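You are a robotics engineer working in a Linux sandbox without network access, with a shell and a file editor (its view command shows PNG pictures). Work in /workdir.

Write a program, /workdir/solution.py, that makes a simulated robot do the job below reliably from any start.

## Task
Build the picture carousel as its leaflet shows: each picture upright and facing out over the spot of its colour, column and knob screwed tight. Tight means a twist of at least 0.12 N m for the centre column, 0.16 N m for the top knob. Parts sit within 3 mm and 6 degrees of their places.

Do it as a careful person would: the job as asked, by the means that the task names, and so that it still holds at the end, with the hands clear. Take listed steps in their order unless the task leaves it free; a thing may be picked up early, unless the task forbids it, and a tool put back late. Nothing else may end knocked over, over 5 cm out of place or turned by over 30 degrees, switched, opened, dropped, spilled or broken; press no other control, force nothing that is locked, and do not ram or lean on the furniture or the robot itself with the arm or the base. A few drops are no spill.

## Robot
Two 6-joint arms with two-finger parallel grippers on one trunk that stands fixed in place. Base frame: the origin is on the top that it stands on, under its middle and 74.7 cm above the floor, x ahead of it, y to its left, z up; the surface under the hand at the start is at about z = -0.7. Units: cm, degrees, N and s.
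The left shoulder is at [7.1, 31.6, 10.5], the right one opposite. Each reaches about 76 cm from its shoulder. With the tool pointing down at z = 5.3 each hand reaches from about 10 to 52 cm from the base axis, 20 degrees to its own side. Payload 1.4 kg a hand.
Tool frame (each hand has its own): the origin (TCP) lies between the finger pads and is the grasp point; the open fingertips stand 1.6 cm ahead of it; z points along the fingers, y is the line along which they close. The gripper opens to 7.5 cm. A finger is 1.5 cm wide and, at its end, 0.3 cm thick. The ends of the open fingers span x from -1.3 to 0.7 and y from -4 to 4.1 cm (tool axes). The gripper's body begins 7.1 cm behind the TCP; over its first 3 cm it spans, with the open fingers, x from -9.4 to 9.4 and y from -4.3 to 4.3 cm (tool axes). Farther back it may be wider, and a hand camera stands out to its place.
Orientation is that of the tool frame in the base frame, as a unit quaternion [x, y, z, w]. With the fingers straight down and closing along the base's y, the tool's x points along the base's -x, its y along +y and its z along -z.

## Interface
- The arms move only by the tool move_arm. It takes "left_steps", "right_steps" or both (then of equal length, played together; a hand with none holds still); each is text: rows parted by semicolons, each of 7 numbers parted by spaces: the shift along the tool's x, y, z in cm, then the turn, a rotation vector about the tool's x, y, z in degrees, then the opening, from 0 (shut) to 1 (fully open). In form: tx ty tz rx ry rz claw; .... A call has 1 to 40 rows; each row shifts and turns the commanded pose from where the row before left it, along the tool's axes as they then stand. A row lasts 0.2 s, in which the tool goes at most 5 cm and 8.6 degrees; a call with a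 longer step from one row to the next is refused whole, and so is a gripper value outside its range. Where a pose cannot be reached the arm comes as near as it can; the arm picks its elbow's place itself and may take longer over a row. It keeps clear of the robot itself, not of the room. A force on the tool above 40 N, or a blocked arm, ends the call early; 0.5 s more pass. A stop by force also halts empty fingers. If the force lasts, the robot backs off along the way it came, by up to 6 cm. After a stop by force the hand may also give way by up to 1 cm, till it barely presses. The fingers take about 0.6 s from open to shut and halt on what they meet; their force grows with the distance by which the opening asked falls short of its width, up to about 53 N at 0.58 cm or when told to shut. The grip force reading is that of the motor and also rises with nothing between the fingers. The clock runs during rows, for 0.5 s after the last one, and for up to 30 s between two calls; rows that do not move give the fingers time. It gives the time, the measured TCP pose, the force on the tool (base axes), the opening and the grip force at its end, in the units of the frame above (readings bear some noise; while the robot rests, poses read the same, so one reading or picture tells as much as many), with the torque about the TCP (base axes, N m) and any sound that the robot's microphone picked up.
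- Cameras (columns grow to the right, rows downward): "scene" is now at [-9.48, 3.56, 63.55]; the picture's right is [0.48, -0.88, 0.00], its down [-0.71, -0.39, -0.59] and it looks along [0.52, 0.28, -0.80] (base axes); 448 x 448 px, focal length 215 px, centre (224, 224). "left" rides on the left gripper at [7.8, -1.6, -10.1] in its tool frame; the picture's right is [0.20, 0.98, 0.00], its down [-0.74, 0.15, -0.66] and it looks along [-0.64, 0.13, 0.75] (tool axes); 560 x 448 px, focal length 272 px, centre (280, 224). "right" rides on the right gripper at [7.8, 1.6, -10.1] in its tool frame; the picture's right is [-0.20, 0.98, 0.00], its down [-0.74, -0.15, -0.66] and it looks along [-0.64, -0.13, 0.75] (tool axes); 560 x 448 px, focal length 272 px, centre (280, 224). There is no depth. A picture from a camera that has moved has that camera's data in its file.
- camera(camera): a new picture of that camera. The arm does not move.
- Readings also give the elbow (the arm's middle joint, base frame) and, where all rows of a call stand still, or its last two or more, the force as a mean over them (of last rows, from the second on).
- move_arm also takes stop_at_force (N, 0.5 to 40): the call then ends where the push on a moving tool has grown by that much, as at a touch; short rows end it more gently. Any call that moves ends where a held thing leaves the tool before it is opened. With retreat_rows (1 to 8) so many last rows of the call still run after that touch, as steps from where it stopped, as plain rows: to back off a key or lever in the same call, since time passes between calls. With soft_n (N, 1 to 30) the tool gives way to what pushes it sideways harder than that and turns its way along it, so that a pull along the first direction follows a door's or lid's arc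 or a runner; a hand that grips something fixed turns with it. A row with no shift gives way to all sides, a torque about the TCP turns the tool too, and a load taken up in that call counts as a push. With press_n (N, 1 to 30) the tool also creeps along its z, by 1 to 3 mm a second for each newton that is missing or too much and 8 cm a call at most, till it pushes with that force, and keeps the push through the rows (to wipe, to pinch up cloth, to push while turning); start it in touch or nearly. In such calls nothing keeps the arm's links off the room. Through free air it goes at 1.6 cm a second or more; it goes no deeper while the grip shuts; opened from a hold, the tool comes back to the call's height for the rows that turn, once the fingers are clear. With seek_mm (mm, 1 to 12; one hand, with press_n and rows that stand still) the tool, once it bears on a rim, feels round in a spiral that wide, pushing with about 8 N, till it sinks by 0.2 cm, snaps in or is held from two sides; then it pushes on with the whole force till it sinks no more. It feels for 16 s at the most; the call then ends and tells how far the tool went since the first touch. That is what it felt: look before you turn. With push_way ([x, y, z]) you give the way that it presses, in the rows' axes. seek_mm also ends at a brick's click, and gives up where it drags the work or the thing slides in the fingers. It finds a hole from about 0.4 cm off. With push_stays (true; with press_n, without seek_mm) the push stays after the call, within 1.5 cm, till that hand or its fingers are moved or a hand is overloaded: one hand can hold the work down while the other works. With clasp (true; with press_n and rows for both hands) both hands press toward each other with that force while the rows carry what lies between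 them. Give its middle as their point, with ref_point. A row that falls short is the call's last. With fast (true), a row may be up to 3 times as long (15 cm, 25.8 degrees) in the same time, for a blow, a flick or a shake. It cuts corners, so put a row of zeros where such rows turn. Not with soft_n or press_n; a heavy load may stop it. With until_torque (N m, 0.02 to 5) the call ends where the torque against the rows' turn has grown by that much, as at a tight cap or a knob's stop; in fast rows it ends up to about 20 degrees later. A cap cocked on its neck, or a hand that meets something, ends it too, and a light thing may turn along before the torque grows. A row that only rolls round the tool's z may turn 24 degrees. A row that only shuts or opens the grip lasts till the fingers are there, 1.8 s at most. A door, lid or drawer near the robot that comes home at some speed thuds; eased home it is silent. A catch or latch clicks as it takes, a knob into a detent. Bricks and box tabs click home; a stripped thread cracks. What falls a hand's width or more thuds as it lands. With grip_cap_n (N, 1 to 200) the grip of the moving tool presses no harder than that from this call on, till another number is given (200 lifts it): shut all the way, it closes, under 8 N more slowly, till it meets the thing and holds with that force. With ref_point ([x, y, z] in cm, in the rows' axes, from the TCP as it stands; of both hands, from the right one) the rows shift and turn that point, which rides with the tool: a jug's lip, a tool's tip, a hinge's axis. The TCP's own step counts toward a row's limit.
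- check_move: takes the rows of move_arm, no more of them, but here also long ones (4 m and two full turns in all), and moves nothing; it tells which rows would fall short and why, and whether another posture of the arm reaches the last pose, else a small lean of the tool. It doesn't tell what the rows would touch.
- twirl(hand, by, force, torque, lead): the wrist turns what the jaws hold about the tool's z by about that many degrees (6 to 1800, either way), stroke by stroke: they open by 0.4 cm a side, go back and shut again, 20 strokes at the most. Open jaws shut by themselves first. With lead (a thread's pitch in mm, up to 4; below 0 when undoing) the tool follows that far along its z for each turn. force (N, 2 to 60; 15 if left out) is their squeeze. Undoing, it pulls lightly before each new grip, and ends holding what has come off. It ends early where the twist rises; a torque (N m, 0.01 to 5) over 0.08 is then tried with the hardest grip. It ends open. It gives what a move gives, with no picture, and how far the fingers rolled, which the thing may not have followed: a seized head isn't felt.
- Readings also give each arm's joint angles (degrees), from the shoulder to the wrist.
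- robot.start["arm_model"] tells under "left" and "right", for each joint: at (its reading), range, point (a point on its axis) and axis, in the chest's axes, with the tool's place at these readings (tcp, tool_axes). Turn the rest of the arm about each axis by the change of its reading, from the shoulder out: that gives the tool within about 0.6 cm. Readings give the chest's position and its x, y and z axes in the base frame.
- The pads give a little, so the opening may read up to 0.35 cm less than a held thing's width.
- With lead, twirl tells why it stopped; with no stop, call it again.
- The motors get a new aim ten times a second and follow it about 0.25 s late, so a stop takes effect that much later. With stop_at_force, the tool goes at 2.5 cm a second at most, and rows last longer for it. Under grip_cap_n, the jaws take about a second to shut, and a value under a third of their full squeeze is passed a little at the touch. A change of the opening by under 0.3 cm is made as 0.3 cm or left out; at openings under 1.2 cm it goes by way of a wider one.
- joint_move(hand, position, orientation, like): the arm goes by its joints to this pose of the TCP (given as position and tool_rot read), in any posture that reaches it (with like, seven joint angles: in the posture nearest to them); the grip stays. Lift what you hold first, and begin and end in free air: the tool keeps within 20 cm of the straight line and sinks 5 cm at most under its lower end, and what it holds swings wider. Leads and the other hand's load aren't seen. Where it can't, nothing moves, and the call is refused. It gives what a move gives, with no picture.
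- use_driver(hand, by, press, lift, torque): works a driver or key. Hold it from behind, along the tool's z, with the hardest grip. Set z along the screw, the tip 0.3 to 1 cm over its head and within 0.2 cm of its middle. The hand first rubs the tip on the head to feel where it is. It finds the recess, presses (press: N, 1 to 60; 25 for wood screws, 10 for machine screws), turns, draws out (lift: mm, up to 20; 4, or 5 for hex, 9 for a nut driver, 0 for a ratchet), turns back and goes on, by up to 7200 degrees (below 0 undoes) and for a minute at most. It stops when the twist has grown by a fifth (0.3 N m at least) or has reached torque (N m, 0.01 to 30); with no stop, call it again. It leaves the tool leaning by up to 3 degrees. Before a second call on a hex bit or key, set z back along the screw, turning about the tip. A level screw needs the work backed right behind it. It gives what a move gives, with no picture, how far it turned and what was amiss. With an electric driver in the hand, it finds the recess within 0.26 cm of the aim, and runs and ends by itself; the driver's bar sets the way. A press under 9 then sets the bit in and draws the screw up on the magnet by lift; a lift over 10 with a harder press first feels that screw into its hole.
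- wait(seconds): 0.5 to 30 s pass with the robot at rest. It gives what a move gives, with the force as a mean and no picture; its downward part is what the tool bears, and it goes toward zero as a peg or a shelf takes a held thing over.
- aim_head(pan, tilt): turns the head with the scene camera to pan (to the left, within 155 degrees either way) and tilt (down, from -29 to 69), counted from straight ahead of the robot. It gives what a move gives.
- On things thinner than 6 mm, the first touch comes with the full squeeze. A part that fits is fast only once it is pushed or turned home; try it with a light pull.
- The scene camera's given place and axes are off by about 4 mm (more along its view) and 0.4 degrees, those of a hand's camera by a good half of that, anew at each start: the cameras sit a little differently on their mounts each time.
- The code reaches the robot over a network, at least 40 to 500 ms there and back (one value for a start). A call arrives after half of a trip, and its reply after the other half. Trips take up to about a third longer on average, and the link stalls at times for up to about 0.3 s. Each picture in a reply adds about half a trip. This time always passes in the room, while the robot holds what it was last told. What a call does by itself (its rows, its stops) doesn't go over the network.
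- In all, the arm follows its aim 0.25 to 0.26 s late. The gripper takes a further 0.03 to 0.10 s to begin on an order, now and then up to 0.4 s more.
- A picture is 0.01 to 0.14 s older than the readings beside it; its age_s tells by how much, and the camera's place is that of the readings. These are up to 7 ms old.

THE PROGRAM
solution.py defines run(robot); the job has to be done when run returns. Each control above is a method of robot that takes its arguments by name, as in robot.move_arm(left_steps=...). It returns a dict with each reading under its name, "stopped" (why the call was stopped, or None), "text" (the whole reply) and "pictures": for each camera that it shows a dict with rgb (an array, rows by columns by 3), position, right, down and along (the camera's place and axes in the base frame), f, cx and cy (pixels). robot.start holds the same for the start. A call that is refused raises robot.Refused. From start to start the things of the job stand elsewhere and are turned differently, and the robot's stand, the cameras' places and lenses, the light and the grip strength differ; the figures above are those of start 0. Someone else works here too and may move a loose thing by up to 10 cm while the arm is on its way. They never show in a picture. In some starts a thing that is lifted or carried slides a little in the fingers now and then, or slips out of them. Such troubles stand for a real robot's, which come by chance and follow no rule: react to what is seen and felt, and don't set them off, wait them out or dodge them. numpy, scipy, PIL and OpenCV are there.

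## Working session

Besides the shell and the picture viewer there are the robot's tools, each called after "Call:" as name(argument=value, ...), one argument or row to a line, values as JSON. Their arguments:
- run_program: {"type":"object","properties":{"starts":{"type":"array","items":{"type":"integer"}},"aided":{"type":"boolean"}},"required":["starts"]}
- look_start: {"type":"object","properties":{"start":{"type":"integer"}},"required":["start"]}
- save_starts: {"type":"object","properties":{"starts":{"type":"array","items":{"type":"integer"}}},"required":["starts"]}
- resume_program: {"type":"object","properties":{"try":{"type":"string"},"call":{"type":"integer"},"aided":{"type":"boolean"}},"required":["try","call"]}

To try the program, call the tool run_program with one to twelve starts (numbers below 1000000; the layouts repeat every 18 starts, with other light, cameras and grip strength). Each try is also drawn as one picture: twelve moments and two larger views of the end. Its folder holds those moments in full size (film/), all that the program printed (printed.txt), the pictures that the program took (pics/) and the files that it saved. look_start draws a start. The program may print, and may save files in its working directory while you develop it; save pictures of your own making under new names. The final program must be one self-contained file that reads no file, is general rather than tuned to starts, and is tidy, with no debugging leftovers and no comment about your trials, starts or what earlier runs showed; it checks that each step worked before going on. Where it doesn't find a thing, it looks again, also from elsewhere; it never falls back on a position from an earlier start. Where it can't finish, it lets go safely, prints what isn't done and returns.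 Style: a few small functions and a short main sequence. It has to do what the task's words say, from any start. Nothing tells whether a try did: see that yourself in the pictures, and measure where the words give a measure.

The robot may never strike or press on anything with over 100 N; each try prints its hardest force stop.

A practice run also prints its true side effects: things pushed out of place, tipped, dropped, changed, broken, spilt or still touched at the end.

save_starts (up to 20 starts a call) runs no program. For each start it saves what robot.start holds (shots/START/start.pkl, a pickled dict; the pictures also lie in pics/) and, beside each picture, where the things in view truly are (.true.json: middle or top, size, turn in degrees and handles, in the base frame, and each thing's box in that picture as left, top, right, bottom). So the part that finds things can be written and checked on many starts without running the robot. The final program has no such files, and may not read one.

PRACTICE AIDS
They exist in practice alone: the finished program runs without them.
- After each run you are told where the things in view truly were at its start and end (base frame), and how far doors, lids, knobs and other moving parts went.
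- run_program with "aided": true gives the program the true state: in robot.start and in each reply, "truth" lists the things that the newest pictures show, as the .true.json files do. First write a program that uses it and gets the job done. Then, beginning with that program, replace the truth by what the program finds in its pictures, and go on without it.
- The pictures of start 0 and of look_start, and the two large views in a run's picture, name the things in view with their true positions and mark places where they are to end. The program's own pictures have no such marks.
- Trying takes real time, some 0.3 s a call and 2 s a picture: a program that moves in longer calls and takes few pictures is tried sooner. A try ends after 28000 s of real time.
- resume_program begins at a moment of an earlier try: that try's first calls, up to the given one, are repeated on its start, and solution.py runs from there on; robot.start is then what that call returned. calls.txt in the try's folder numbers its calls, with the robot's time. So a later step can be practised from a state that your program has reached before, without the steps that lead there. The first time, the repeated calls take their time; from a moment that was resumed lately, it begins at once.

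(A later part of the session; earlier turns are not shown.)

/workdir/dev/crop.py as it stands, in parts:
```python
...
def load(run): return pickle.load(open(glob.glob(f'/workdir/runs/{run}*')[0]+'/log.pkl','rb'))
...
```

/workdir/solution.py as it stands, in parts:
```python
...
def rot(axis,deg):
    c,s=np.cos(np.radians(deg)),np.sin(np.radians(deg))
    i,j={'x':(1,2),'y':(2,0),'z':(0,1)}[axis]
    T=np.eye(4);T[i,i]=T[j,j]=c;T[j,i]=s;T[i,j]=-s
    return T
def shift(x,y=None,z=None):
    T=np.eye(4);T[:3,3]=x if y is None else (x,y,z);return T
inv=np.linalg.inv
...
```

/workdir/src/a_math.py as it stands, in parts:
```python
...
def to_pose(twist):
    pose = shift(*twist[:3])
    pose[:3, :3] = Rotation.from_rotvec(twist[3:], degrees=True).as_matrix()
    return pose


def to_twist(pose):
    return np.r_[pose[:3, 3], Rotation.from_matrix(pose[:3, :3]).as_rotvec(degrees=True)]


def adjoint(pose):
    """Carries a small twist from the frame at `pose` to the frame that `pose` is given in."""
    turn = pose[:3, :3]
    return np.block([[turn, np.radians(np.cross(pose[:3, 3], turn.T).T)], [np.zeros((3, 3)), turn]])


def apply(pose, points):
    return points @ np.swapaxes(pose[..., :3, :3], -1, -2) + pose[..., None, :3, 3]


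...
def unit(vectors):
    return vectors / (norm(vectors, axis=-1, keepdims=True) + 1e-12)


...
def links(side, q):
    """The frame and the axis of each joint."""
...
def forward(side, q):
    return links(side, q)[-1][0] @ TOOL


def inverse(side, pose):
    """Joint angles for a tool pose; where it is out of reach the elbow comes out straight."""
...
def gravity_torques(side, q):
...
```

View /workdir/v/s2.png

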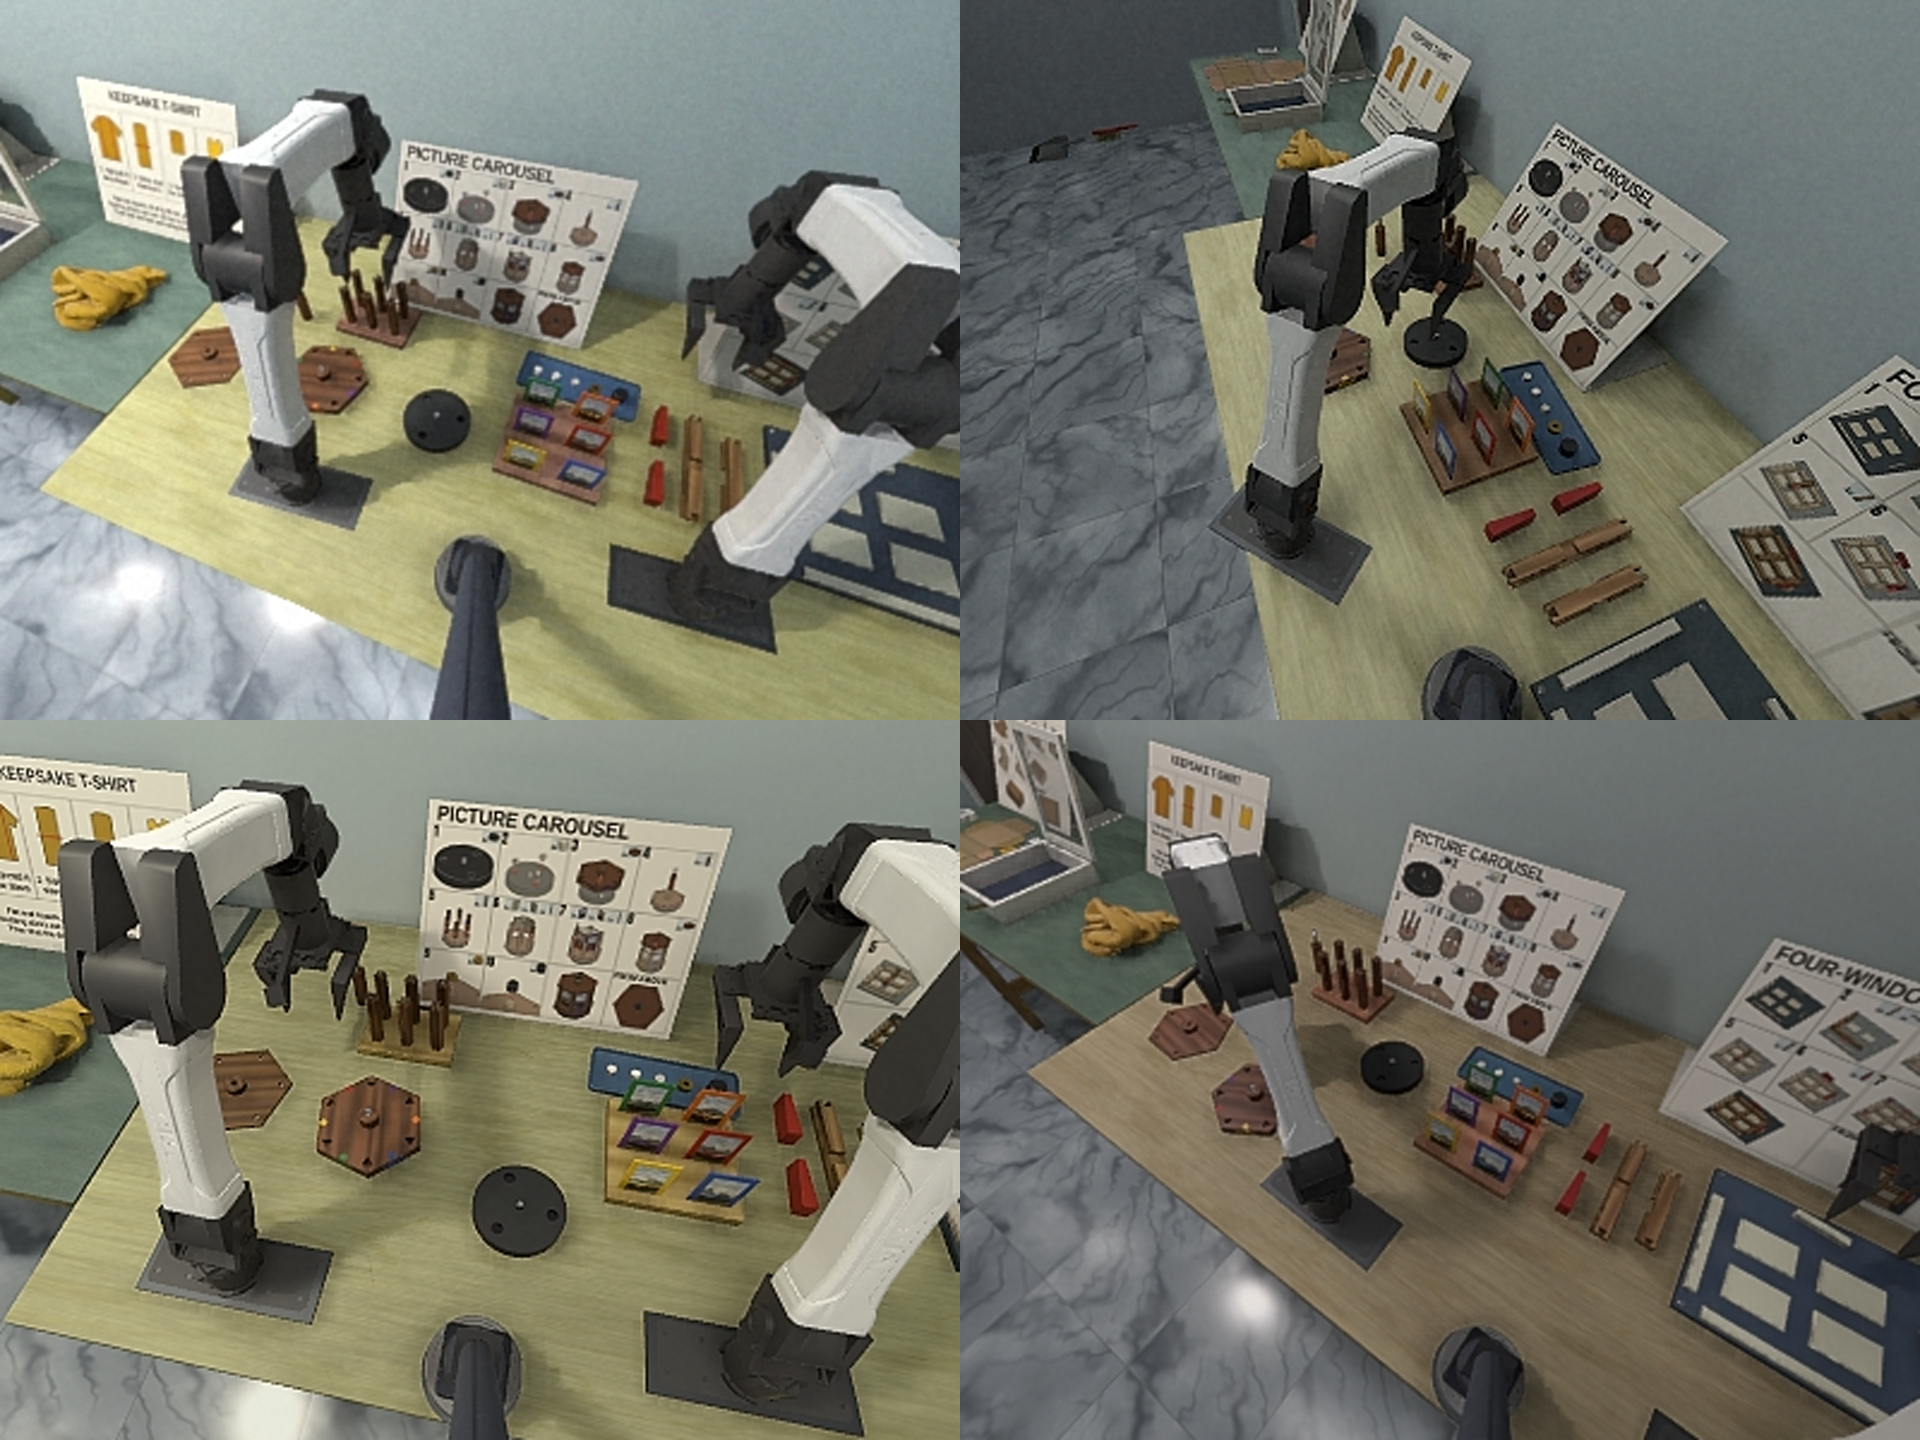

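```bash
cd /workdir/src; cat > b_shape.py <<'E'
# ---------------------------------------------------------------- shapes

def ring(count, radius, phase=0.0, centre=(0, 0)):
    angle = np.radians(phase + np.arange(count) * 360 / count)
    return np.c_[np.cos(angle), np.sin(angle)] * radius + centre


def oblong(length, width):
    return np.array([[1, 1], [-1, 1], [-1, -1], [1, -1]]) * [length / 2, width / 2]


def at_height(outline, z):
    return np.c_[outline, np.full(len(outline), z)]


def solid(corners):
    """The planes of a convex body, always sixteen of them."""
    planes = ConvexHull(corners).equations
    return np.resize(planes[np.unique(planes.round(4) + 0.0, axis=0, return_index=True)[1]], (16, 4))


class Shape:
    """Convex solids, and samples of their edges: point, direction and the normals of both faces."""

    def __init__(self, period, step=0.5):
        self.period, self.step = period, step
        self.edges, self.solids = np.zeros((0, 4, 3)), np.zeros((0, 16, 4))

    def line(self, a, b, one, other):
        count = max(1, int(norm(b - a) / self.step))
        samples = [[a + (b - a) * (i + 0.7) / (count + 0.4), unit(b - a), one, other] for i in range(count)]
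        self.edges = np.concatenate([self.edges, samples])

    def marks(self, outlines, z):
        for outline in outlines:
            corners = at_height(outline, z)
            for a, b in zip(corners, np.roll(corners, -1, 0)):
                self.line(a, b, UP, UP)
        return self

    def prism(self, outline, bottom, top):
        corners, rise = at_height(outline, bottom), UP * (top - bottom)
        normals = unit(np.cross(np.roll(corners, -1, 0) - corners, UP))
        for a, b, normal, before in zip(corners, np.roll(corners, -1, 0), normals, np.roll(normals, 1, 0)):
            self.line(a, b, normal, -UP)
            self.line(a + rise, b + rise, normal, UP)
            self.line(a, a + rise, normal, before)
        coarse = corners[::-(-len(corners) // 14)]
        self.solids = np.concatenate([self.solids, [solid(np.r_[coarse, coarse + rise])]])
        return self


UP = np.array([0.0, 0.0, 1.0])
E
cat > d_see.py <<'E'
# ---------------------------------------------------------------- what is believed

class Belief:
    """A Kalman filter over the errors of everything that has signed up with it."""

    def __init__(self):
        self.covariance, self.owners = np.zeros((0, 0)), []

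    def sign_up(self, owner, count):
        size = len(self.covariance)
        self.covariance = np.pad(self.covariance, (0, count))
        self.owners.append(owner)
        return np.arange(size, size + count)

    def forget(self, index, doubt):
        self.covariance[index, :] = self.covariance[:, index] = 0
        self.loosen(index, doubt)

    def loosen(self, index, doubt):
        self.covariance[index, index] += np.square(doubt)

    def update(self, jacobian, spread, offset, information):
        cross = self.covariance @ jacobian.T
        step = cross @ np.linalg.solve(spread, offset)
        shrink = cross @ information @ inv(np.eye(len(offset)) + spread @ information) @ cross.T
        self.covariance -= (shrink + shrink.T) / 2
        for owner in self.owners:
            owner.correct(step[owner.index])


class Frame:
    """An uncertain pose on another frame, on an arm or, without a parent, on the table."""

    def __init__(self, belief, parent, local, doubt):
        self.belief, self.index = belief, belief.sign_up(self, 6)
        self.put(parent, local, doubt)

    def put(self, parent, local, doubt):
        self.parent, self.local = parent, local
        self.belief.forget(self.index, doubt)

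    def loosen(self, doubt):
        self.belief.loosen(self.index, doubt)

    def correct(self, step):
        self.local = self.local @ to_pose(step)

    def pose(self):
        return self.parent.pose() @ self.local if self.parent else self.local

    def jacobian(self):
        jacobian = self.parent.jacobian() if self.parent else np.zeros((6, len(self.belief.covariance)))
        jacobian[:, self.index] = adjoint(self.pose())
        return jacobian


class Part(Frame):
    def __init__(self, belief, name, shape, parent, local, doubt):
        super().__init__(belief, parent, local, doubt)
        self.name, self.shape = name, shape

    def family(self):
        """This part and all that rests on it."""
        return [self] + [part for child in self.belief.owners if child.parent is self for part in child.family()]

    def solids(self):
        return self.shape.solids @ inv(self.pose())


# ---------------------------------------------------------------- seeing

def moved(pose, edges):
    edges = edges @ pose[:3, :3].T
    edges[:, 0] += pose[:3, 3]
    return edges


def hidden(points, eye, solids):
    """Which points have a solid between themselves and the eye."""
    near = solids[..., :3] @ points.T + solids[..., 3:] + 0.03
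    far = (solids[..., :3] @ eye + solids[..., 3])[..., None]
    crossing = near / (near - far + 1e-12)
    enter = np.where(near > far, crossing, 0).max(1, initial=0)
    leave = np.where(near > far, 1, crossing).min(1, initial=1)
    return (enter < leave).any(0)


def sample(image, pixels):
    return cv2.remap(image, pixels.astype(np.float32), None, cv2.INTER_LINEAR)


class View:
    """One picture, in which parts are found by their edges."""

    def __init__(self, picture, camera, solids):
        self.camera, self.solids, self.rgb = camera, solids, picture["rgb"]
        self.focal, self.centre = picture["f"], np.array([picture["cx"], picture["cy"]]) - 0.5
        smooth = cv2.GaussianBlur(self.rgb.astype(np.float32), (0, 0), 0.6)
        dx, dy = cv2.Scharr(smooth, -1, 1, 0) / 32, cv2.Scharr(smooth, -1, 0, 1) / 32
        grain = 1.5 + 1.5 * np.median(norm(np.hypot(dx, dy), axis=2))
        self.dx, self.dy = dx / grain, dy / grain
        self.evidence = np.array([self.edges_across(angle) for angle in np.arange(8) * np.pi / 8])

    def edges_across(self, angle):
        across = norm(self.dx * float(np.cos(angle)) + self.dy * float(np.sin(angle)), axis=2)
        along = norm(self.dy * float(np.cos(angle)) - self.dx * float(np.sin(angle)), axis=2)
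        strength = np.maximum(across - 1.5 * along, 0) ** 2
        evidence = cv2.GaussianBlur(cv2.dilate(strength / (strength + 1), np.ones((3, 3))), (0, 0), 1.3)
        return np.pad(evidence[1:-1, 1:-1], 1, constant_values=0.2)

    def project(self, points):
        return points[..., :2] / np.maximum(points[..., 2:], 0.5) * self.focal + self.centre

    def trace(self, pose, edges):
        """Pixels of the edge samples, and the directions across them, for a pose before the camera."""
        pixels = self.project(apply(pose, edges[:, 0]))
        along = self.project(apply(pose, edges[:, 0] + 0.01 * edges[:, 1])) - pixels
        return pixels, along[..., ::-1] * [-1, 1]

    def shows(self, points):
        camera = self.camera.pose()
        pixels = self.project(apply(inv(camera), points))
        inside = ((pixels > 4) & (pixels < np.array(self.rgb.shape[1::-1]) - 5)).all(1)
        inside[inside] = ~hidden(points[inside], camera[:3, 3], self.solids())
        return inside

    def visible_edges(self, part):
        edges = np.concatenate([moved(member.pose(), member.shape.edges) for member in part.family()])
        sight = unit(self.camera.pose()[:3, 3] - edges[:, 0])
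        facing = (edges[:, 2:] * sight[:, None]).sum(2) > 0
        bend = (edges[:, 2] * edges[:, 3]).sum(1)
        edges = edges[np.where((bend > 0.8) & (bend < 0.9999), facing[:, 0] != facing[:, 1], facing.any(1))]
        return moved(inv(part.pose()), edges[self.shows(edges[:, 0])])

    def motion(self, pose, edges):
        """How far each sample moves across its edge, in pixels, for a small twist of the part."""
        points, across = apply(pose, edges[:, 0]), unit(self.trace(pose, edges)[1])
        slope = np.c_[across, -(across * points[:, :2]).sum(1) / points[:, 2]] * self.focal / points[:, 2:] @ pose[:3, :3]
        return np.c_[slope, np.radians(np.cross(edges[:, 0], slope))]

    def rate(self, pose, edges, twists):
        poses = shift(*twists[:, :3].T)
        poses[:, :3, :3] = Rotation.from_rotvec(twists[:, 3:], degrees=True).as_matrix()
        pixels, across = self.trace(pose @ poses, edges)
        column, row = np.moveaxis((pixels + 0.5).astype(int).clip(0, np.array(self.rgb.shape[1::-1]) - 1), -1, 0)
        sector = (np.arctan2(across[..., 1], across[..., 0]) * (8 / np.pi) + 8.5).astype(int) % 8
        return self.evidence[sector, row, column].mean(1)

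    def search(self, pose, edges, spread):
        """The twist within the doubt that puts most samples near an edge of the picture."""
        random, root = np.random.default_rng(0), np.linalg.cholesky(spread)
        edges = edges[random.permutation(len(edges))[:110]]
        _, sizes, axes = np.linalg.svd(self.motion(pose, edges) @ root / np.sqrt(len(edges)), full_matrices=False)
        count = int(np.clip(12 * np.prod(np.maximum(1, 1.2 * sizes)), 100, 60000))
        draws = np.r_[np.zeros((1, 6)), random.normal(size=(count, 6)) * np.minimum(1.3, 2 * sizes)]
        for pixels in (2.5, 1.5, 0.8, 0):
            twists = draws @ axes @ root.T
            scores = np.concatenate([self.rate(pose, edges, chunk) for chunk in np.array_split(twists, len(twists) // 2000 + 1)])
            order = np.argsort(0.003 * (draws ** 2).sum(1) - scores)[:3 + count // 300]
            near = np.repeat(draws[order], 25, 0)
            draws = np.r_[draws[order], near + random.normal(size=near.shape) * np.minimum(pixels / (sizes + 1e-9), np.minimum(0.6, sizes))]
        return twists[order[0]]

    def snap(self, pixels, across, span):
        """Distance from each pixel to the best edge across it, and how clear that edge is."""
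        steps = np.arange(-span - 1, span + 1.1, 0.5)
        line = pixels[:, None] + across[:, None] * steps[:, None]
        dx, dy, (nx, ny) = sample(self.dx, line), sample(self.dy, line), across.T[:, :, None, None]
        strength, askew = norm(dx * nx + dy * ny, axis=2), norm(dy * nx - dx * ny, axis=2)
        inner = strength[:, 2:-2]
        clear = (inner >= strength[:, 1:-3]) * (inner > strength[:, 3:-1]) * (inner > 1.5 * askew[:, 2:-2]) * inner ** 2 / (inner ** 2 + 1)
        best = (clear * inner / (inner + 2) * np.exp(-(steps[2:-2] / span) ** 2)).argmax(1)
        rows = np.arange(len(pixels))
        before, peak, after = strength[rows, best], strength[rows, best + 2], strength[rows, best + 4]
        between = np.clip(0.5 * (before - after) / np.minimum(before - 2 * peak + after, -1e-3), -0.6, 0.6)
        return steps[best + 2] + between, clear[rows, best]

    def refine(self, pose, edges, spread, twist):
        """Pulls the samples onto edges. Gives the share that fits, the twist and its information."""
        for span in (4, 3, 2, 2, 1.5):
            trial = pose @ to_pose(twist)
            pixels, across = self.trace(trial, edges)
            gaps, clear = self.snap(pixels, unit(across), span)
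            slopes, step = self.motion(trial, edges), np.zeros(6)
            for _ in range(3):
                weights = clear / (1 + ((gaps - slopes @ step) * 3 / span) ** 2)
                information = slopes.T * weights @ slopes / 0.6 ** 2
                step = np.linalg.solve(information + inv(spread), slopes.T * weights @ gaps / 0.6 ** 2 - inv(spread) @ twist)
            twist = to_twist(to_pose(twist) @ to_pose(step))
        return (clear * np.exp(-(gaps - slopes @ step) ** 2 / 1.5)).mean(), twist, information

    def fit(self, part, least=0.45):
        """Fits the part and learns from it, if at least that share of its edges is found. Gives the share."""
        edges = self.visible_edges(part)
        if len(edges) < 8:
            return 0.0
        pose = inv(self.camera.pose()) @ part.pose()
        jacobian = adjoint(inv(part.pose())) @ (part.jacobian() - self.camera.jacobian())
        spread = jacobian @ part.belief.covariance @ jacobian.T + np.diag([0.015] * 3 + [0.1] * 3) ** 2
        sight = inv(pose)[:3, 3] - edges[:, 0].mean(0)
        spread[:3, :3] += np.outer(sight, sight) * (0.15 * norm(sight) / self.focal / norm(edges[:, 0, :2].std(0))) ** 2
        fits = [self.refine(pose, edges, spread, twist) for twist in (np.zeros(6), self.search(pose, edges, spread))]
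        share, twist, information = max(fits, key=lambda fit: fit[0] - 0.004 * fit[1] @ inv(spread) @ fit[1])
        if share >= least:
            part.belief.update(jacobian, spread, twist, information)
        return share


E
cat > e_arm.py <<'E'
# ---------------------------------------------------------------- arms

MOUNTS = {"left": [7.785, -1.565, -10.08, -34.40, -27.93, 74.70], "right": [7.875, 1.667, -10.0, -29.58, -36.23, 96.79]}
LOWEST = np.array([-140, -60, 26, -84, 10, -113])
HIGHEST = np.array([165, 112, 150, 85, 170, 113])
STICTION = np.array([0.5, 1.05, 0.9, 1.0, 0.7, 0.75])
BACKLASH = np.array([0.22, 0.05, 0.02, 0.05, 0.08, 0.07])
WOBBLE = [0.07, 0.06, 0.06, 0.1, 0.08, 0.1]
FULL_GAP = 7.5


class Arm:
    """One arm: where it is told to be (aim), where it reads (q), and how the truth differs from that."""
    parent = None

    def __init__(self, robot, belief, name):
        self.robot, self.belief, self.name, self.side = robot, belief, name, 1 if name == "left" else -1
        self.base = Frame(belief, None, shift(6, 30 * self.side) @ rot("y", -0.9), [1.3, 0.3, 0.6, 0.3, 0.4, 0.2])
        self.camera = Frame(belief, self, to_pose(MOUNTS[name]), [0.3, 0.3, 0.35, 0.25, 0.25, 0.25])
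        self.offsets, self.sag, self.wobble = np.zeros(6), np.array([0, 0.05, 0.06, 0.5, 0.7, 0.5]), np.zeros(6)
        self.index = belief.sign_up(self, 18)
        belief.forget(self.index, [0.3, 0.6, 1.2, 3.5, 0.6, 3.5] + [0, 0.03, 0.08, 0.3, 0.4, 0.4] + WOBBLE)
        self.read(robot.start)
        self.aim, self.opening, self.in_step = self.q, FULL_GAP, False

    def read(self, reply):
        pose = shift(*reply[self.name + "_position"])
        pose[:3, :3] = Rotation.from_quat(reply[self.name + "_tool_rot"]).as_matrix()
        self.read_pose(pose)
        self.reply, self.gap = reply, reply[self.name + "_finger_gap"]

    def read_pose(self, pose):
        self.q = inverse(self.side, shift(-6, -30 * self.side) @ pose)

    def correct(self, step):
        self.offsets, self.sag, self.wobble = np.array([self.offsets, self.sag, self.wobble]) + step.reshape(3, 6)

    def errors(self, q):
        play = BACKLASH * np.clip((self.aim - self.q) / 0.4, -1, 1)
        return self.offsets + self.sag * gravity_torques(self.side, q) + self.wobble - play

    def pose(self, q=None):
        """The true pose of the tool, now or at other joint readings."""
        q = self.q if q is None else q
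        return self.base.pose() @ forward(self.side, q + self.errors(q))

    def solve(self, pose):
        """The joint readings at which the tool truly has this pose."""
        q = inverse(self.side, inv(self.base.pose()) @ pose)
        return q - self.errors(q - self.offsets)

    def jacobian(self):
        joints = links(self.side, self.q + self.errors(self.q))
        twists = adjoint(self.base.pose()) @ np.array([np.r_[np.radians(np.cross(f[:3, 3], axis)), axis] for f, axis in joints]).T
        jacobian = self.base.jacobian()
        jacobian[:, self.index] = np.c_[twists, twists * gravity_torques(self.side, self.q), twists]
        return jacobian

    def solids(self):
        """The gripper, as it hides things from its camera."""
        half = self.gap / 2
        places = [shift(0, half), shift(0, -half) @ np.diag([1, -1, 1, 1])]
        return np.concatenate([PALM] + [FINGER @ inv(place) for place in places]) @ inv(self.pose())

    def picture(self):
        picture = self.robot.camera(camera=self.name)["pictures"][self.name]
        self.read_pose(camera_pose(picture) @ inv(to_pose(MOUNTS[self.name])))
        self.wobble = np.zeros(6)
        self.belief.forget(self.index[12:], WOBBLE)
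        return picture

    def rows_to(self, aim, pace):
        """Rows along the straight way of the joints, at this share of the top speed."""
        for count in range(1, 400):
            poses = forward(self.side, np.linspace(self.aim, aim, count + 1))
            steps = np.array([to_twist(step) for step in inv(poses[:-1]) @ poses[1:]])
            if norm(steps[:, :3], axis=1).max() < 4.9 * pace and norm(steps[:, 3:], axis=1).max() < 8.5 * pace:
                break
        self.aim = aim
        return [" ".join(f"{value:.5f}" for value in [*step, self.opening / FULL_GAP]) for step in steps]

    def send(self, aims, pace=1.0, **options):
        """Commands the joints through these aims. Gives whether the robot went all the way."""
        rows = [row for aim in aims for row in self.rows_to(np.clip(aim, LOWEST - 2.5, HIGHEST + 2.5), pace)]
        for first in range(0, len(rows), 40):
            self.read(self.robot.move_arm(**{self.name + "_steps": ";".join(rows[first:first + 40])}, fast=pace > 1, **options))
            if self.reply["stopped"] or "out of reach" in self.reply["text"]:
                self.aim, self.in_step = self.q, False
                return False
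        return True

    def get_in_step(self):
        """After a stop the robot's own aim is unknown; a move by the joints sets it anew."""
        pose = shift(6, 30 * self.side) @ forward(self.side, self.aim)
        self.read(self.robot.joint_move(hand=self.name, position=pose[:3, 3].tolist(),
                                        orientation=Rotation.from_matrix(pose[:3, :3]).as_quat().tolist(),
                                        like=np.insert(self.aim, 2, 0).tolist()))
        self.in_step = True

    def move(self, goals, pace=1.0, rest=1, **options):
        """Brings the joint readings through these goals, aiming ahead of them by the joints' friction."""
        aims, last, lead = [], self.q, self.aim - self.q
        for goal in goals:
            lead = np.where(abs(goal - last) > 0.15, 0.8 * STICTION * np.sign(goal - last), np.clip(lead, -STICTION, STICTION))
            aims, last = aims + [goal + lead], goal
        return self.send(aims + aims[-1:] * rest, pace, **options)

    def open(self, gap):
        self.opening = gap
        self.send([self.aim, self.aim])


def camera_pose(picture):
    pose = shift(*picture["position"])
    pose[:3, :3] = Rotation.from_matrix(np.transpose([picture["right"], picture["down"], picture["along"]])).as_matrix()
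    return pose


E
cat > c_parts.py <<'E'
FINGER = np.array([solid([(x, y, z) for z, xs, t in [(1.7, (-1.0, 0.5), 0.45), (-1.4, (-2.6, 0.5), 0.9)] for x in xs for y in (-0.1, t)]),
                   solid([(x, y, z) for z, xs, t in [(-1.4, (-2.6, 0.6), 1.0), (-7.1, (-7.0, 0.6), 3.6)] for x in xs for y in (-0.15, t)])])
PALM = np.array([solid([(x, y, z) for x in (-9.4, 1.0) for y in (-5, 5) for z in (-6.9, -25)])])


def turntable_shape(R=8.314, top=1.4, rs=6.62, tri=1.0, rp=6.6, sp=.5, hub=1.4, hh=3.2, st=.3):
    return (Shape(60).prism(ring(6, R), 0, top).prism(ring(24, hub), top, hh).prism(ring(10, st), hh, 4.5)
            .marks([ring(3, tri, 180 + 60 * k, c) for k, c in enumerate(ring(6, rs))], top)
            .marks([ring(10, sp, 0, c) for c in ring(6, rp, 30)], top))
def roof_shape(R=8.314, top=.6, rs=6.62, hole=.4, hub=1.5, mid=.42):
    return (Shape(60).prism(ring(6, R), 0, top).prism(ring(24, hub), top, 1.8)
            .marks([ring(10, hole, 0, c) for c in ring(6, rs)], top).marks([ring(10, mid)], 1.8))
def foot_shape(R=6., top=1.5, rs=4.4, hole=.75, piv=.5, ph=2.8, phase=0.):
    return Shape(120).prism(ring(48, R), 0, top).prism(ring(10, piv), top, ph).marks([ring(14, hole, 0, c) for c in ring(3, rs, phase)], top)
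def post_shape(R=1.097, low=1., top=9.6, g=.25):
    shape = Shape(120, 0.6).prism(ring(6, R, 30), low, top)
    for n in at_height(ring(3, 1), 0):
        for s in (-1, 1):
            p = n * R * .867 + np.cross(UP, n) * g * s
            shape.line(p + UP * (low + .3), p + UP * (top - .6), n, n)
    return shape
def column_shape(R=1.1, top=7., st=.3, sh=10.4, phase=0.):
    return Shape(60).prism(ring(6, R, phase), 0, top).prism(ring(10, st), top, sh)
def picture_shape(w=5.6, t=.3, h=8.6):
    return Shape(180).prism(oblong(w, t), 0, h)
def glide_shape(R=.7, r=.62, z=.8):
    return Shape(0).prism(ring(14, r), 0, z).prism(ring(14, R), z, 1.1)
def collar_shape(R=1.1, r=.4):
    return Shape(0).prism(ring(20, R), 0, .9).marks([ring(10, r)], .9)
def knob_shape(R=1.35, h=2.):
    return Shape(0).prism(ring(24, R), 0, h)
def board_shape(a=10., b=15., h=1.6, x=0., y=0.):
    return Shape(180, 0.8).prism(oblong(a, b) + [x, y], 0, h)


E
cd ../dev; cat > dbg0.py <<'E'
import pickle,sys,time
np.set_printoptions(precision=2,suppress=True,linewidth=200)
def overlay(view,parts,sc=1.5):
    im=cv2.resize((255*(view.rgb/255.)**.75).astype(np.uint8),None,fx=sc,fy=sc,interpolation=cv2.INTER_CUBIC)
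    for p in parts:
        e=view.visible_edges(p)
        for u in view.project(apply(inv(view.camera.pose())@p.pose(),e[:,0])):
            cv2.circle(im,tuple((((u+.5)*sc-.5)*16).round().astype(int).tolist()),14,(0,255,255),-1,cv2.LINE_AA,4)
    return im
E
cat > e6.py <<'E'
def run(robot):
    sys.stdout=open('out.txt','w',buffering=1)
    B=Belief();arms=[Arm(robot,B,n) for n in ('left','right')];L,R=arms;parts=[];shots=[];truth={}
    solids=lambda:np.concatenate([p.solids() for p in parts+arms])
    def note(tr):
        for t in tr or []:
            if 'centre' in t: truth[t['name'],round(t['centre'][0]),round(t['centre'][1])]=t
    cam0=robot.camera
    def cam(**k):
        r=cam0(**k);note(r.get('truth'));return r
    robot.camera=cam
    note(robot.start['truth'])
    for a in arms:
        a.move([a.q-[0,25,0,0,0,0]]);a.get_in_step();a.move([np.array([-60,-10,75,75,90,0.])])
    robot.camera(camera='scene')
    t=[t for t in truth.values() if t['name']=='turntable'][0]
    tt=Part(B,'turntable',turntable_shape(),None,shift(*t['centre'][:2])@rot('z',t['yaw']),[.03,.03,.01,.05,.05,.3]);parts.append(tt)
    def tool(a,p,pitch,roll,azi=0):
        h=np.degrees(np.arctan2(p[1]-30*a.side,p[0]-6));return shift(*p)@rot('z',h+azi)@rot('y',180-pitch)@rot('z',roll)
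    def go(a,T,high=False):
        q=a.solve(T)
        if (q<LOWEST).any() or (q>HIGHEST).any() or q[2]>128:print('skip',T[:3,3],q);return False
        up=np.array([0,22,0,0,0,0])
        a.move([a.q-up,q-up,q] if high else [q],rest=2)
        if not a.in_step: print('LOST',a.reply['text']);a.get_in_step()
        return True
    def look(a,tag,fit=True):
        p=a.picture();t0=time.process_time();v=View(p,a.camera,solids);s=v.fit(tt) if fit else 0
        print(len(shots),a.name,tag,round(s,2),a.offsets,a.wobble,to_twist(a.base.local),round(time.process_time()-t0,2))
        cv2.imwrite('o%d.jpg'%len(shots),overlay(v,parts)[::-1,::-1,::-1])
        shots.append(dict(p,cam=a.name,tag=tag,state=[(b.q,b.aim,b.gap) for b in arms]))
    def centre(a,p,d,pitch,roll,azi=0,lo=13):
        T=tool(a,p,pitch,roll,azi)@shift(-1.5,0,-d);T[2,3]=max(T[2,3],lo);return T
    c=[*t['centre'][:2],1.4]
    get=lambda n:np.mean([t['centre'] for t in truth.values() if n in t['name']],0)
    for a in arms:
        first=True
        for d,pi,ro,az in [(14,20,0,0),(13,10,60,0),(13,10,-60,0),(15,30,0,40),(15,30,0,-40),(16,35,0,0),(12,8,0,0)]:
            if go(a,centre(a,c,d,pi,ro,az),first): look(a,'cal');first=False
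        for n,z in [('foot',1),('post',6),('column',5),('roof',1)] if a is L else [('foot',1),('picture',5),('glide',1),('collar',1)]:
            p=get(n)
            if np.isnan(p).any():print('no',n);continue
            p[2]=z
            for d,pi,ro,az in [(12,15,0,0),(12,20,40,-30),(12,20,-40,30),(14,35,0,0)]:
                if go(a,centre(a,p,d,pi,ro,az,14.5 if n in('post','column') else 12)): look(a,n)
        a.move([a.q-[0,25,0,0,0,0],np.array([-60,-10,75,75,90,0.])])
    P=shift(34,0,24)
    go(L,P@rot('z',-47)@rot('y',140)@rot('z',0),True)
    for azi,back,pi in [(47,12,60),(75,12,60),(20,12,60)]:
        if go(R,P@shift(0,0,5)@rot('z',azi)@rot('y',180-pi)@shift(0,0,-back)): look(R,'hand',False)
    for ro,g in [(60,7.5),(-60,7.5),(-100,3),(0,3)]:
        L.opening=g;go(L,P@rot('z',-47)@rot('y',140)@rot('z',ro));look(R,'hand',False)
    look(L,'hand',False)
    pickle.dump((truth,shots,{k:v for k,v in robot.start.items() if k!='pictures'}),open('log.pkl','wb'))
E
cat ../src/{a_math,b_shape,c_parts,d_see,e_arm}.py dbg0.py > lib.py; cat lib.py e6.py > ../solution.py
cat > t.py <<'E'
from lib import *
import glob
l,s=pickle.load(open('/workdir/runs/008_start14/log.pkl','rb'))
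class Rb:
    start=s[0]['r']
    def camera(self,camera): return {'pictures':{camera:self.p}}
robot=Rb();B=Belief();arms={n:Arm(robot,B,n) for n in ('left','right')}
t=[t for p in s for t in p['truth'] if t['name']=='turntable'][0]
tt=Part(B,'turntable',turntable_shape(),None,shift(*t['centre'][:2])@rot('z',t['yaw']),[.5,.5,.01,.05,.05,2])
for i,p in enumerate(s):
    if p['tag']!='cal' or i%2:continue
    a=arms[p['cam']];a.read(p['r']);a.aim=a.q;robot.p=p;t0=time.time();v=View(a.picture(),a.camera,lambda:np.concatenate([tt.solids(),a.solids()]));t1=time.time()
    print(i,round(v.fit(tt),2),a.offsets,a.wobble,to_twist(a.base.local),round(t1-t0,2),round(time.time()-t1,2))
cv2.imwrite('../v/m.png',overlay(v,[tt])[::-1,::-1,::-1])
E
OMP_NUM_THREADS=1 python3 t.py
```

```text
8 0.64 [-0.02  0.22  0.59  1.49 -0.03  0.19] [-0.  0.  0.  0. -0.  0.] [ 6.9  30.01 -0.23  0.04 -0.8   0.01] 0.13 0.75
10 0.67 [-0.04  0.21  0.7   1.5  -0.07  0.18] [ 0.01  0.02  0.01 -0.    0.   -0.01] [ 7.09 30.04 -0.26  0.04 -0.86  0.02] 0.1 0.02
12 0.75 [-0.03 -0.11  0.82  1.79 -0.05  0.35] [ 0.06 -0.   -0.01 -0.03 -0.01 -0.06] [ 7.25 29.97 -0.22 -0.03 -0.89  0.01] 0.08 0.02
14 0.76 [-0.02 -0.03  0.69  1.79 -0.08  0.42] [-0.06 -0.02 -0.02 -0.02  0.03  0.01] [ 7.24 30.   -0.24 -0.01 -0.91  0.01] 0.09 0.02
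16 0.63 [-0.06  0.21 -0.15  2.5   0.12 -0.16] [ 0.01  0.01 -0.   -0.01 -0.03  0.06] [ 7.08 30.01 -0.47 -0.01 -0.69  0.02] 0.09 0.02
18 0.65 [-0.08  0.26 -0.14  2.51  0.1  -0.03] [ 0.09  0.02 -0.    0.01 -0.08  0.02] [ 7.03 30.01 -0.38 -0.03 -0.74  0.04] 0.08 0.02
20 0.69 [-0.08  0.26 -0.14  2.5   0.12  0.06] [-0.03  0.02  0.02  0.03 -0.02  0.03] [ 7.03 30.01 -0.38 -0.05 -0.7   0.04] 0.08 0.02
22 0.67 [-0.08  0.25 -0.15  2.5   0.11  0.08] [ 0.    0.    0.    0.01 -0.04  0.03] [ 7.02 30.01 -0.39 -0.05 -0.7   0.04] 0.08 0.02
24 0.77 [-0.07  0.3  -0.33  2.74  0.14  0.14] [-0.   -0.01  0.01  0.05  0.02 -0.  ] [ 7.02 30.01 -0.5  -0.12 -0.74  0.03] 0.08 0.02
26 0.75 [-0.07  0.31 -0.3   2.73  0.19  0.11] [-0.03 -0.01 -0.01  0.01  0.03  0.02] [ 7.01 30.   -0.49 -0.14 -0.72  0.03] 0.09 0.02
28 0.79 [-0.07  0.36 -0.35  2.7   0.15  0.02] [-0.07 -0.02  0.    0.03  0.03  0.02] [ 7.02 30.01 -0.4  -0.12 -0.72  0.03] 0.08 0.02
30 0.78 [-0.07  0.34 -0.37  2.75  0.18 -0.02] [-0.04 -0.04 -0.04 -0.04  0.04 -0.03] [ 7.01 30.   -0.42 -0.12 -0.69  0.03] 0.08 0.02
32 0.72 [-0.07  0.31 -0.53  2.99  0.16 -0.04] [ 0.03  0.01  0.03  0.04 -0.04  0.  ] [ 7.02 30.   -0.53 -0.13 -0.7   0.03] 0.08 0.02
34 0.75 [-0.07  0.29 -0.41  2.9   0.19  0.06] [ 0.15 -0.03 -0.04 -0.07 -0.04 -0.07] [ 7.   30.   -0.52 -0.13 -0.7   0.03] 0.08 0.02
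42 0.58 [ 0.06 -0.13 -0.34 -3.82  0.14 -0.31] [ 0. -0. -0. -0.  0. -0.] [  4.32 -30.01  -0.07   0.02  -1.04   0.03] 0.08 0.73
44 0.79 [-0.04  0.3  -0.33 -4.82  0.26 -0.53] [-0.05 -0.02 -0.02 -0.03  0.05  0.02] [  4.25 -30.09   0.14  -0.11  -0.91  -0.02] 0.08 0.02
46 0.75 [-0.1   0.3  -0.27 -4.9   0.39 -0.82] [ 0.06 -0.   -0.    0.02 -0.02 -0.03] [  3.95 -30.2    0.17  -0.07  -0.82  -0.05] 0.08 0.02
48 0.76 [-0.07  0.28 -0.2  -4.92  0.36 -0.67] [-0.05  0.02  0.02  0.02  0.03 -0.01] [  4.09 -30.16   0.15  -0.08  -0.83  -0.03] 0.08 0.02
50 0.82 [-0.05  0.17 -0.29 -4.74  0.27 -0.65] [ 0.03 -0.01 -0.01 -0.01 -0.01 -0.03] [  4.21 -30.09   0.24  -0.11  -0.9   -0.02] 0.08 0.02
52 0.76 [ 0.08  0.09 -0.25 -4.72  0.31 -0.22] [-0.08  0.    0.   -0.01  0.03  0.  ] [  4.28 -30.12   0.1   -0.09  -0.92   0.03] 0.09 0.02
54 0.72 [ 0.03 -0.03 -0.12 -4.62  0.3  -0.4 ] [-0.03 -0.02 -0.02  0.03  0.03 -0.01] [  4.29 -30.08   0.13  -0.04  -0.86   0.01] 0.09 0.02
56 0.73 [ 0.01 -0.05 -0.1  -4.6   0.29 -0.44] [-0.01 -0.01 -0.    0.02  0.01 -0.02] [  4.29 -30.07   0.14  -0.03  -0.85   0.01] 0.08 0.02
58 0.77 [ 0.01  0.01 -0.16 -4.56  0.35 -0.44] [-0.07  0.   -0.01 -0.03  0.04  0.04] [  4.28 -30.08   0.1   -0.02  -0.83   0.  ] 0.08 0.02
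60 0.74 [-0.02 -0.08 -0.12 -4.55  0.24 -0.56] [ 0.1  -0.    0.   -0.01 -0.08 -0.04] [  4.3  -30.06   0.08  -0.05  -0.9   -0.01] 0.07 0.01
62 0.81 [-0.01 -0.16 -0.05 -4.56  0.24 -0.54] [ 0.08 -0.01 -0.01 -0.01 -0.05 -0.01] [  4.31 -30.04   0.1   -0.04  -0.91  -0.01] 0.07 0.01
64 0.8 [-0.01 -0.16 -0.13 -4.5   0.21 -0.52] [-0.03 -0.01 -0.02 -0.03  0.03 -0.  ] [  4.32 -30.05   0.07  -0.08  -0.94  -0.  ] 0.08 0.02
66 0.76 [-0.01 -0.16 -0.17 -4.46  0.16 -0.55] [ 0.09  0.    0.   -0.03 -0.07 -0.05] [  4.33 -30.05   0.02  -0.12  -0.98  -0.01] 0.08 0.02
68 0.73 [ 0.   -0.16 -0.35 -4.29  0.14 -0.51] [ 0.07  0.03  0.02  0.   -0.04 -0.05] [  4.33 -30.06  -0.04  -0.13  -0.98  -0.  ] 0.08 0.02
```

Call:
run_program(
  starts=[10,16],
  aided=true,
)

```text
start 10: the program ran to its end; ended at 167 s after 87 calls; force stops 0; side effects: none; picture: runs/010_start10/film.png
truly, at the start (base frame, cm): carousel foot middle [19.8, -3.1, 0.8], turned -66.0 degrees; nylon glide middle [45.4, -14.7, 0.3], turned 86.0 degrees; nylon glide middle [45.1, -18.3, 0.3], turned 86.0 degrees; nylon glide middle [44.9, -21.9, 0.3], turned 86.0 degrees; turntable middle [29.0, 19.2, 1.6], turned 13.0 degrees; grooved post middle [44.7, 22.1, 5.1], turned -60.0 degrees; grooved post middle [44.6, 17.3, 5.1], turned -60.0 degrees; grooved post middle [44.6, 12.5, 5.1], turned -60.0 degrees; grooved post middle [49.5, 22.0, 5.1], turned -60.0 degrees; grooved post middle [49.4, 17.2, 5.1], turned -60.0 degrees; grooved post middle [49.4, 12.4, 5.1], turned -60.0 degrees; small red picture middle [31.2, -27.0, 4.0], turned -90.0 degrees; small yellow picture middle [25.1, -18.2, 4.0], turned -90.0 degrees; small green picture middle [37.5, -18.3, 4.0], turned -90.0 degrees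; small blue picture middle [25.0, -27.0, 4.0], turned -90.0 degrees; small orange picture middle [37.4, -27.1, 4.0], turned -90.0 degrees
truly, at the end (base frame, cm): carousel foot middle [19.8, -3.1, 0.8], turned -66.0 degrees; nylon glide middle [45.4, -14.7, 0.3], turned 86.0 degrees; nylon glide middle [45.1, -18.3, 0.3], turned 86.0 degrees; nylon glide middle [44.9, -21.9, 0.3], turned 86.0 degrees; turntable middle [29.0, 19.2, 1.6], turned 13.0 degrees; grooved post middle [44.7, 22.1, 5.1], turned -60.0 degrees; grooved post middle [44.6, 17.3, 5.1], turned -60.0 degrees; grooved post middle [49.5, 22.0, 5.1], turned -60.0 degrees; grooved post middle [49.4, 17.2, 5.1], turned -60.0 degrees; grooved post middle [49.4, 12.4, 5.1], turned -60.0 degrees; small red picture middle [31.2, -27.0, 4.0], turned -90.0 degrees; small yellow picture middle [25.1, -18.2, 4.0], turned -90.0 degrees; small green picture middle [37.5, -18.3, 4.0], turned -90.0 degrees; small blue picture middle [25.0, -27.0, 4.0], turned -90.0 degrees; small orange picture middle [37.4, -27.1, 4.0], turned -90.0 degrees; small purple picture middle [31.3, -18.2, 4.0], turned -90.0 degrees
  return _methods._mean(a, axis=axis, dtype=dtype,
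  ret = ret.dtype.type(ret / rcount)

start 16: the program crashed; ended at 164 s after 80 calls; force stops 0; side effects: none; picture: runs/010_start16/film.png
truly, at the start (base frame, cm): carousel foot middle [26.0, -6.4, 1.1], turned 144.0 degrees; nylon glide middle [42.6, -14.1, 0.6], turned 105.0 degrees; nylon glide middle [43.5, -17.6, 0.6], turned 105.0 degrees; nylon glide middle [44.4, -21.1, 0.6], turned 105.0 degrees; turntable middle [16.8, 14.5, 1.9], turned 32.0 degrees; grooved post middle [39.2, 22.5, 5.4], turned -54.0 degrees; grooved post middle [39.7, 17.8, 5.4], turned -54.0 degrees; grooved post middle [40.2, 13.0, 5.4], turned -54.0 degrees; grooved post middle [44.0, 23.0, 5.4], turned -54.0 degrees; grooved post middle [44.5, 18.3, 5.4], turned -54.0 degrees; grooved post middle [45.0, 13.5, 5.4], turned -54.0 degrees; small red picture middle [31.2, -27.7, 4.3], turned -84.0 degrees; small yellow picture middle [24.1, -19.6, 4.3], turned -84.0 degrees; small green picture middle [36.5, -18.3, 4.3], turned -84.0 degrees; small blue picture middle [25.0, -28.4, 4.3], turned -84.0 degrees; small orange picture middle [37.3, -27.1, 4.3], turned -84.0 degrees
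truly, at the end (base frame, cm): carousel foot middle [26.0, -6.4, 1.1], turned 144.0 degrees; turntable middle [16.8, 14.5, 1.9], turned 32.0 degrees; grooved post middle [39.2, 22.5, 5.4], turned -54.0 degrees; grooved post middle [39.7, 17.8, 5.4], turned -54.0 degrees; grooved post middle [40.2, 13.0, 5.4], turned -54.0 degrees; grooved post middle [44.0, 23.0, 5.4], turned -54.0 degrees; grooved post middle [44.5, 18.3, 5.4], turned -54.0 degrees; grooved post middle [45.0, 13.5, 5.4], turned -54.0 degrees; small red picture middle [31.2, -27.7, 4.3], turned -84.0 degrees; small yellow picture middle [24.1, -19.6, 4.3], turned -84.0 degrees; small green picture middle [36.5, -18.3, 4.3], turned -84.0 degrees; small blue picture middle [25.0, -28.4, 4.3], turned -84.0 degrees; small orange picture middle [37.3, -27.1, 4.3], turned -84.0 degrees; small purple picture middle [30.3, -19.0, 4.3], turned -84.0 degrees; carousel roof middle [22.4, 38.7, 0.5], turned -133.0 degrees; centre column middle [49.9, 29.9, 4.8], turned -76.0 degrees
  return _methods._mean(a, axis=axis, dtype=dtype,
  ret = ret.dtype.type(ret / rcount)
Traceback (most recent call last):
  File "solution.py", line 593, in run
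    L.opening=g;go(L,P@rot('z',-47)@rot('y',140)@rot('z',ro));look(R,'hand',False)
                ~~^^^^^^^^^^^^^^^^^^^^^^^^^^^^^^^^^^^^^^^^^^^
  File "solution.py", line 566, in go
    if not a.in_step: print('LOST',a.reply['text']);a.get_in_step()
                                                    ~~~~~~~~~~~~~^^
  File "solution.py", line 509, in get_in_step
    self.read(self.robot.joint_move(hand=self.name, position=pose[:3, 3].tolist(),
              ~~~~~~~~~~~~~~~~~~~~~^^^^^^^^^^^^^^^^^^^^^^^^^^^^^^^^^^^^^^^^^^^^^^^
Refused: it found no way there; nothing moved
```

```bash
cd /workdir; cut -c1-150 runs/010_start10/out.txt | grep -v "^left_\|^right_" | awk 'NR%3==0 || /skip|no |LOST|hand/'; grep -A22 LOST runs/010_start16/out.txt | grep -v "^left_\|^right_\|^chest" | cut -c1-250; cd dev; cat > mont.py <<'E'
import sys,pickle,cv2,numpy as np,glob
run=glob.glob(f'/workdir/runs/{sys.argv[1]}*')[0]
idx=eval(sys.argv[2]);cols=int(sys.argv[3]);sc=float(sys.argv[4]);raw=len(sys.argv)>5
if raw:shots=pickle.load(open(run+'/log.pkl','rb'))[1]
ims=[]
for i in idx:
    im=(255*(shots[i]['rgb'][::-1,::-1,::-1]/255)**.7).astype(np.uint8) if raw else cv2.imread(f'{run}/o{i}.jpg')
    im=cv2.resize(im,(int(560*sc),int(448*sc)),interpolation=cv2.INTER_AREA if not raw else cv2.INTER_CUBIC)
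    cv2.putText(im,f"{i}",(5,18),0,.6,(0,255,255),2);ims.append(im)
while len(ims)%cols: ims.append(ims[0]*0)
cv2.imwrite('/workdir/v/m.png',np.vstack([np.hstack(ims[i:i+cols]) for i in range(0,len(ims),cols)]))
E
python3 mont.py 010_start10 "range(-8,-2)" 3 1.1 r
```

```text
2 left cal 0.81 [ 0.03  0.   -0.28 -2.64  0.14 -2.26] [ 0.02  0.    0.01 -0.01 -0.02 -0.  ] [ 4.94 29.83  0.12  0.11 -0.91 -0.01] 0.11
skip [21.81 22.58 15.37] [ 20.91 -41.5  128.94  61.08  87.    -0.73]
7 left foot 0.0 [-0.06  0.19 -0.05 -3.5   0.16 -2.48] [0. 0. 0. 0. 0. 0.] [ 4.65 29.88  0.27  0.22 -0.61  0.03] 0.1
skip [45.45 17.74 17.98] [16.47 36.32 42.87 88.81 89.15  1.67]
12 left post 0.0 [-0.09  0.14 -0.03 -3.51  0.11 -2.54] [0. 0. 0. 0. 0. 0.] [ 4.63 29.89  0.34  0.25 -0.52  0.04] 0.08
no column
no roof
skip [27.57 16.14 15.07] [64.26 57.23 13.51 88.55 88.97 -0.29]
skip [29.53 17.27 14.33] [58.73 60.26 13.51 95.72 87.95 54.11]
skip [27.18 18.37 14.33] [ 69.89  60.08  13.51  95.73  90.13 -54.92]
13 right cal 0.75 [-0.01  0.01 -0.07 -0.22  0.64 -2.51] [-0.    0.   -0.   -0.    0.01 -0.  ] [  6.03 -29.95   0.1   -0.1   -1.15  -0.01] 0.63
skip [28.92 19.03 13.49] [64.05 62.41 13.33 96.12 88.07  1.83]
18 right foot 0.69 [ 0.15  0.24  0.62 -1.06  0.28 -2.15] [ 0.02  0.    0.01  0.02 -0.02 -0.02] [  6.3  -29.99   0.22  -0.2   -1.46   0.06] 0.11
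skip [16.7  -9.15 13.33] [ 61.38 -31.56 129.14  47.51  87.68   1.7 ]
20 right picture 0.0 [ 0.15  0.24  0.62 -1.06  0.28 -2.15] [0. 0. 0. 0. 0. 0.] [  6.3  -29.99   0.22  -0.2   -1.46   0.06] 0.08
23 right glide 0.0 [ 0.16  0.25  0.65 -1.15  0.31 -2.13] [0. 0. 0. 0. 0. 0.] [  6.28 -30.02   0.27  -0.21  -1.42   0.07] 0.09
26 right glide 0.0 [ 0.16  0.25  0.65 -1.15  0.31 -2.13] [0. 0. 0. 0. 0. 0.] [  6.28 -30.02   0.27  -0.21  -1.42   0.07] 0.09
29 right collar 0.69 [ 0.17  0.19  0.67 -1.03  0.23 -2.08] [ 0.02 -0.02 -0.01  0.   -0.05  0.02] [  6.37 -29.98   0.18  -0.22  -1.53   0.08] 0.11
31 right hand 0 [ 0.17  0.19  0.67 -1.03  0.23 -2.08] [0. 0. 0. 0. 0. 0.] [  6.37 -29.98   0.18  -0.22  -1.53   0.08] 0.09
32 right hand 0 [ 0.17  0.19  0.67 -1.03  0.23 -2.08] [0. 0. 0. 0. 0. 0.] [  6.37 -29.98   0.18  -0.22  -1.53   0.08] 0.08
33 right hand 0 [ 0.17  0.19  0.67 -1.03  0.23 -2.08] [0. 0. 0. 0. 0. 0.] [  6.37 -29.98   0.18  -0.22  -1.53   0.08] 0.09
34 right hand 0 [ 0.17  0.19  0.67 -1.03  0.23 -2.08] [0. 0. 0. 0. 0. 0.] [  6.37 -29.98   0.18  -0.22  -1.53   0.08] 0.09
35 right hand 0 [ 0.17  0.19  0.67 -1.03  0.23 -2.08] [0. 0. 0. 0. 0. 0.] [  6.37 -29.98   0.18  -0.22  -1.53   0.08] 0.07
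36 right hand 0 [ 0.17  0.19  0.67 -1.03  0.23 -2.08] [0. 0. 0. 0. 0. 0.] [  6.37 -29.98   0.18  -0.22  -1.53   0.08] 0.07
37 right hand 0 [ 0.17  0.19  0.67 -1.03  0.23 -2.08] [0. 0. 0. 0. 0. 0.] [  6.37 -29.98   0.18  -0.22  -1.53   0.08] 0.07
38 left hand 0 [-0.03  0.14 -0.   -3.53  0.11 -2.56] [0. 0. 0. 0. 0. 0.] [ 4.65 29.92  0.36  0.25 -0.51  0.01] 0.07
LOST time: 163.2
left hand out of reach, approached as far as the arm can: row 8 (row 8: the arm would meet the other arm; short by 0.2 cm and 7.0 degrees)
left joints allow a turn about the tool's z of: [0.0, -180.0]
head pan, tilt: [12.9, 58.3]
```

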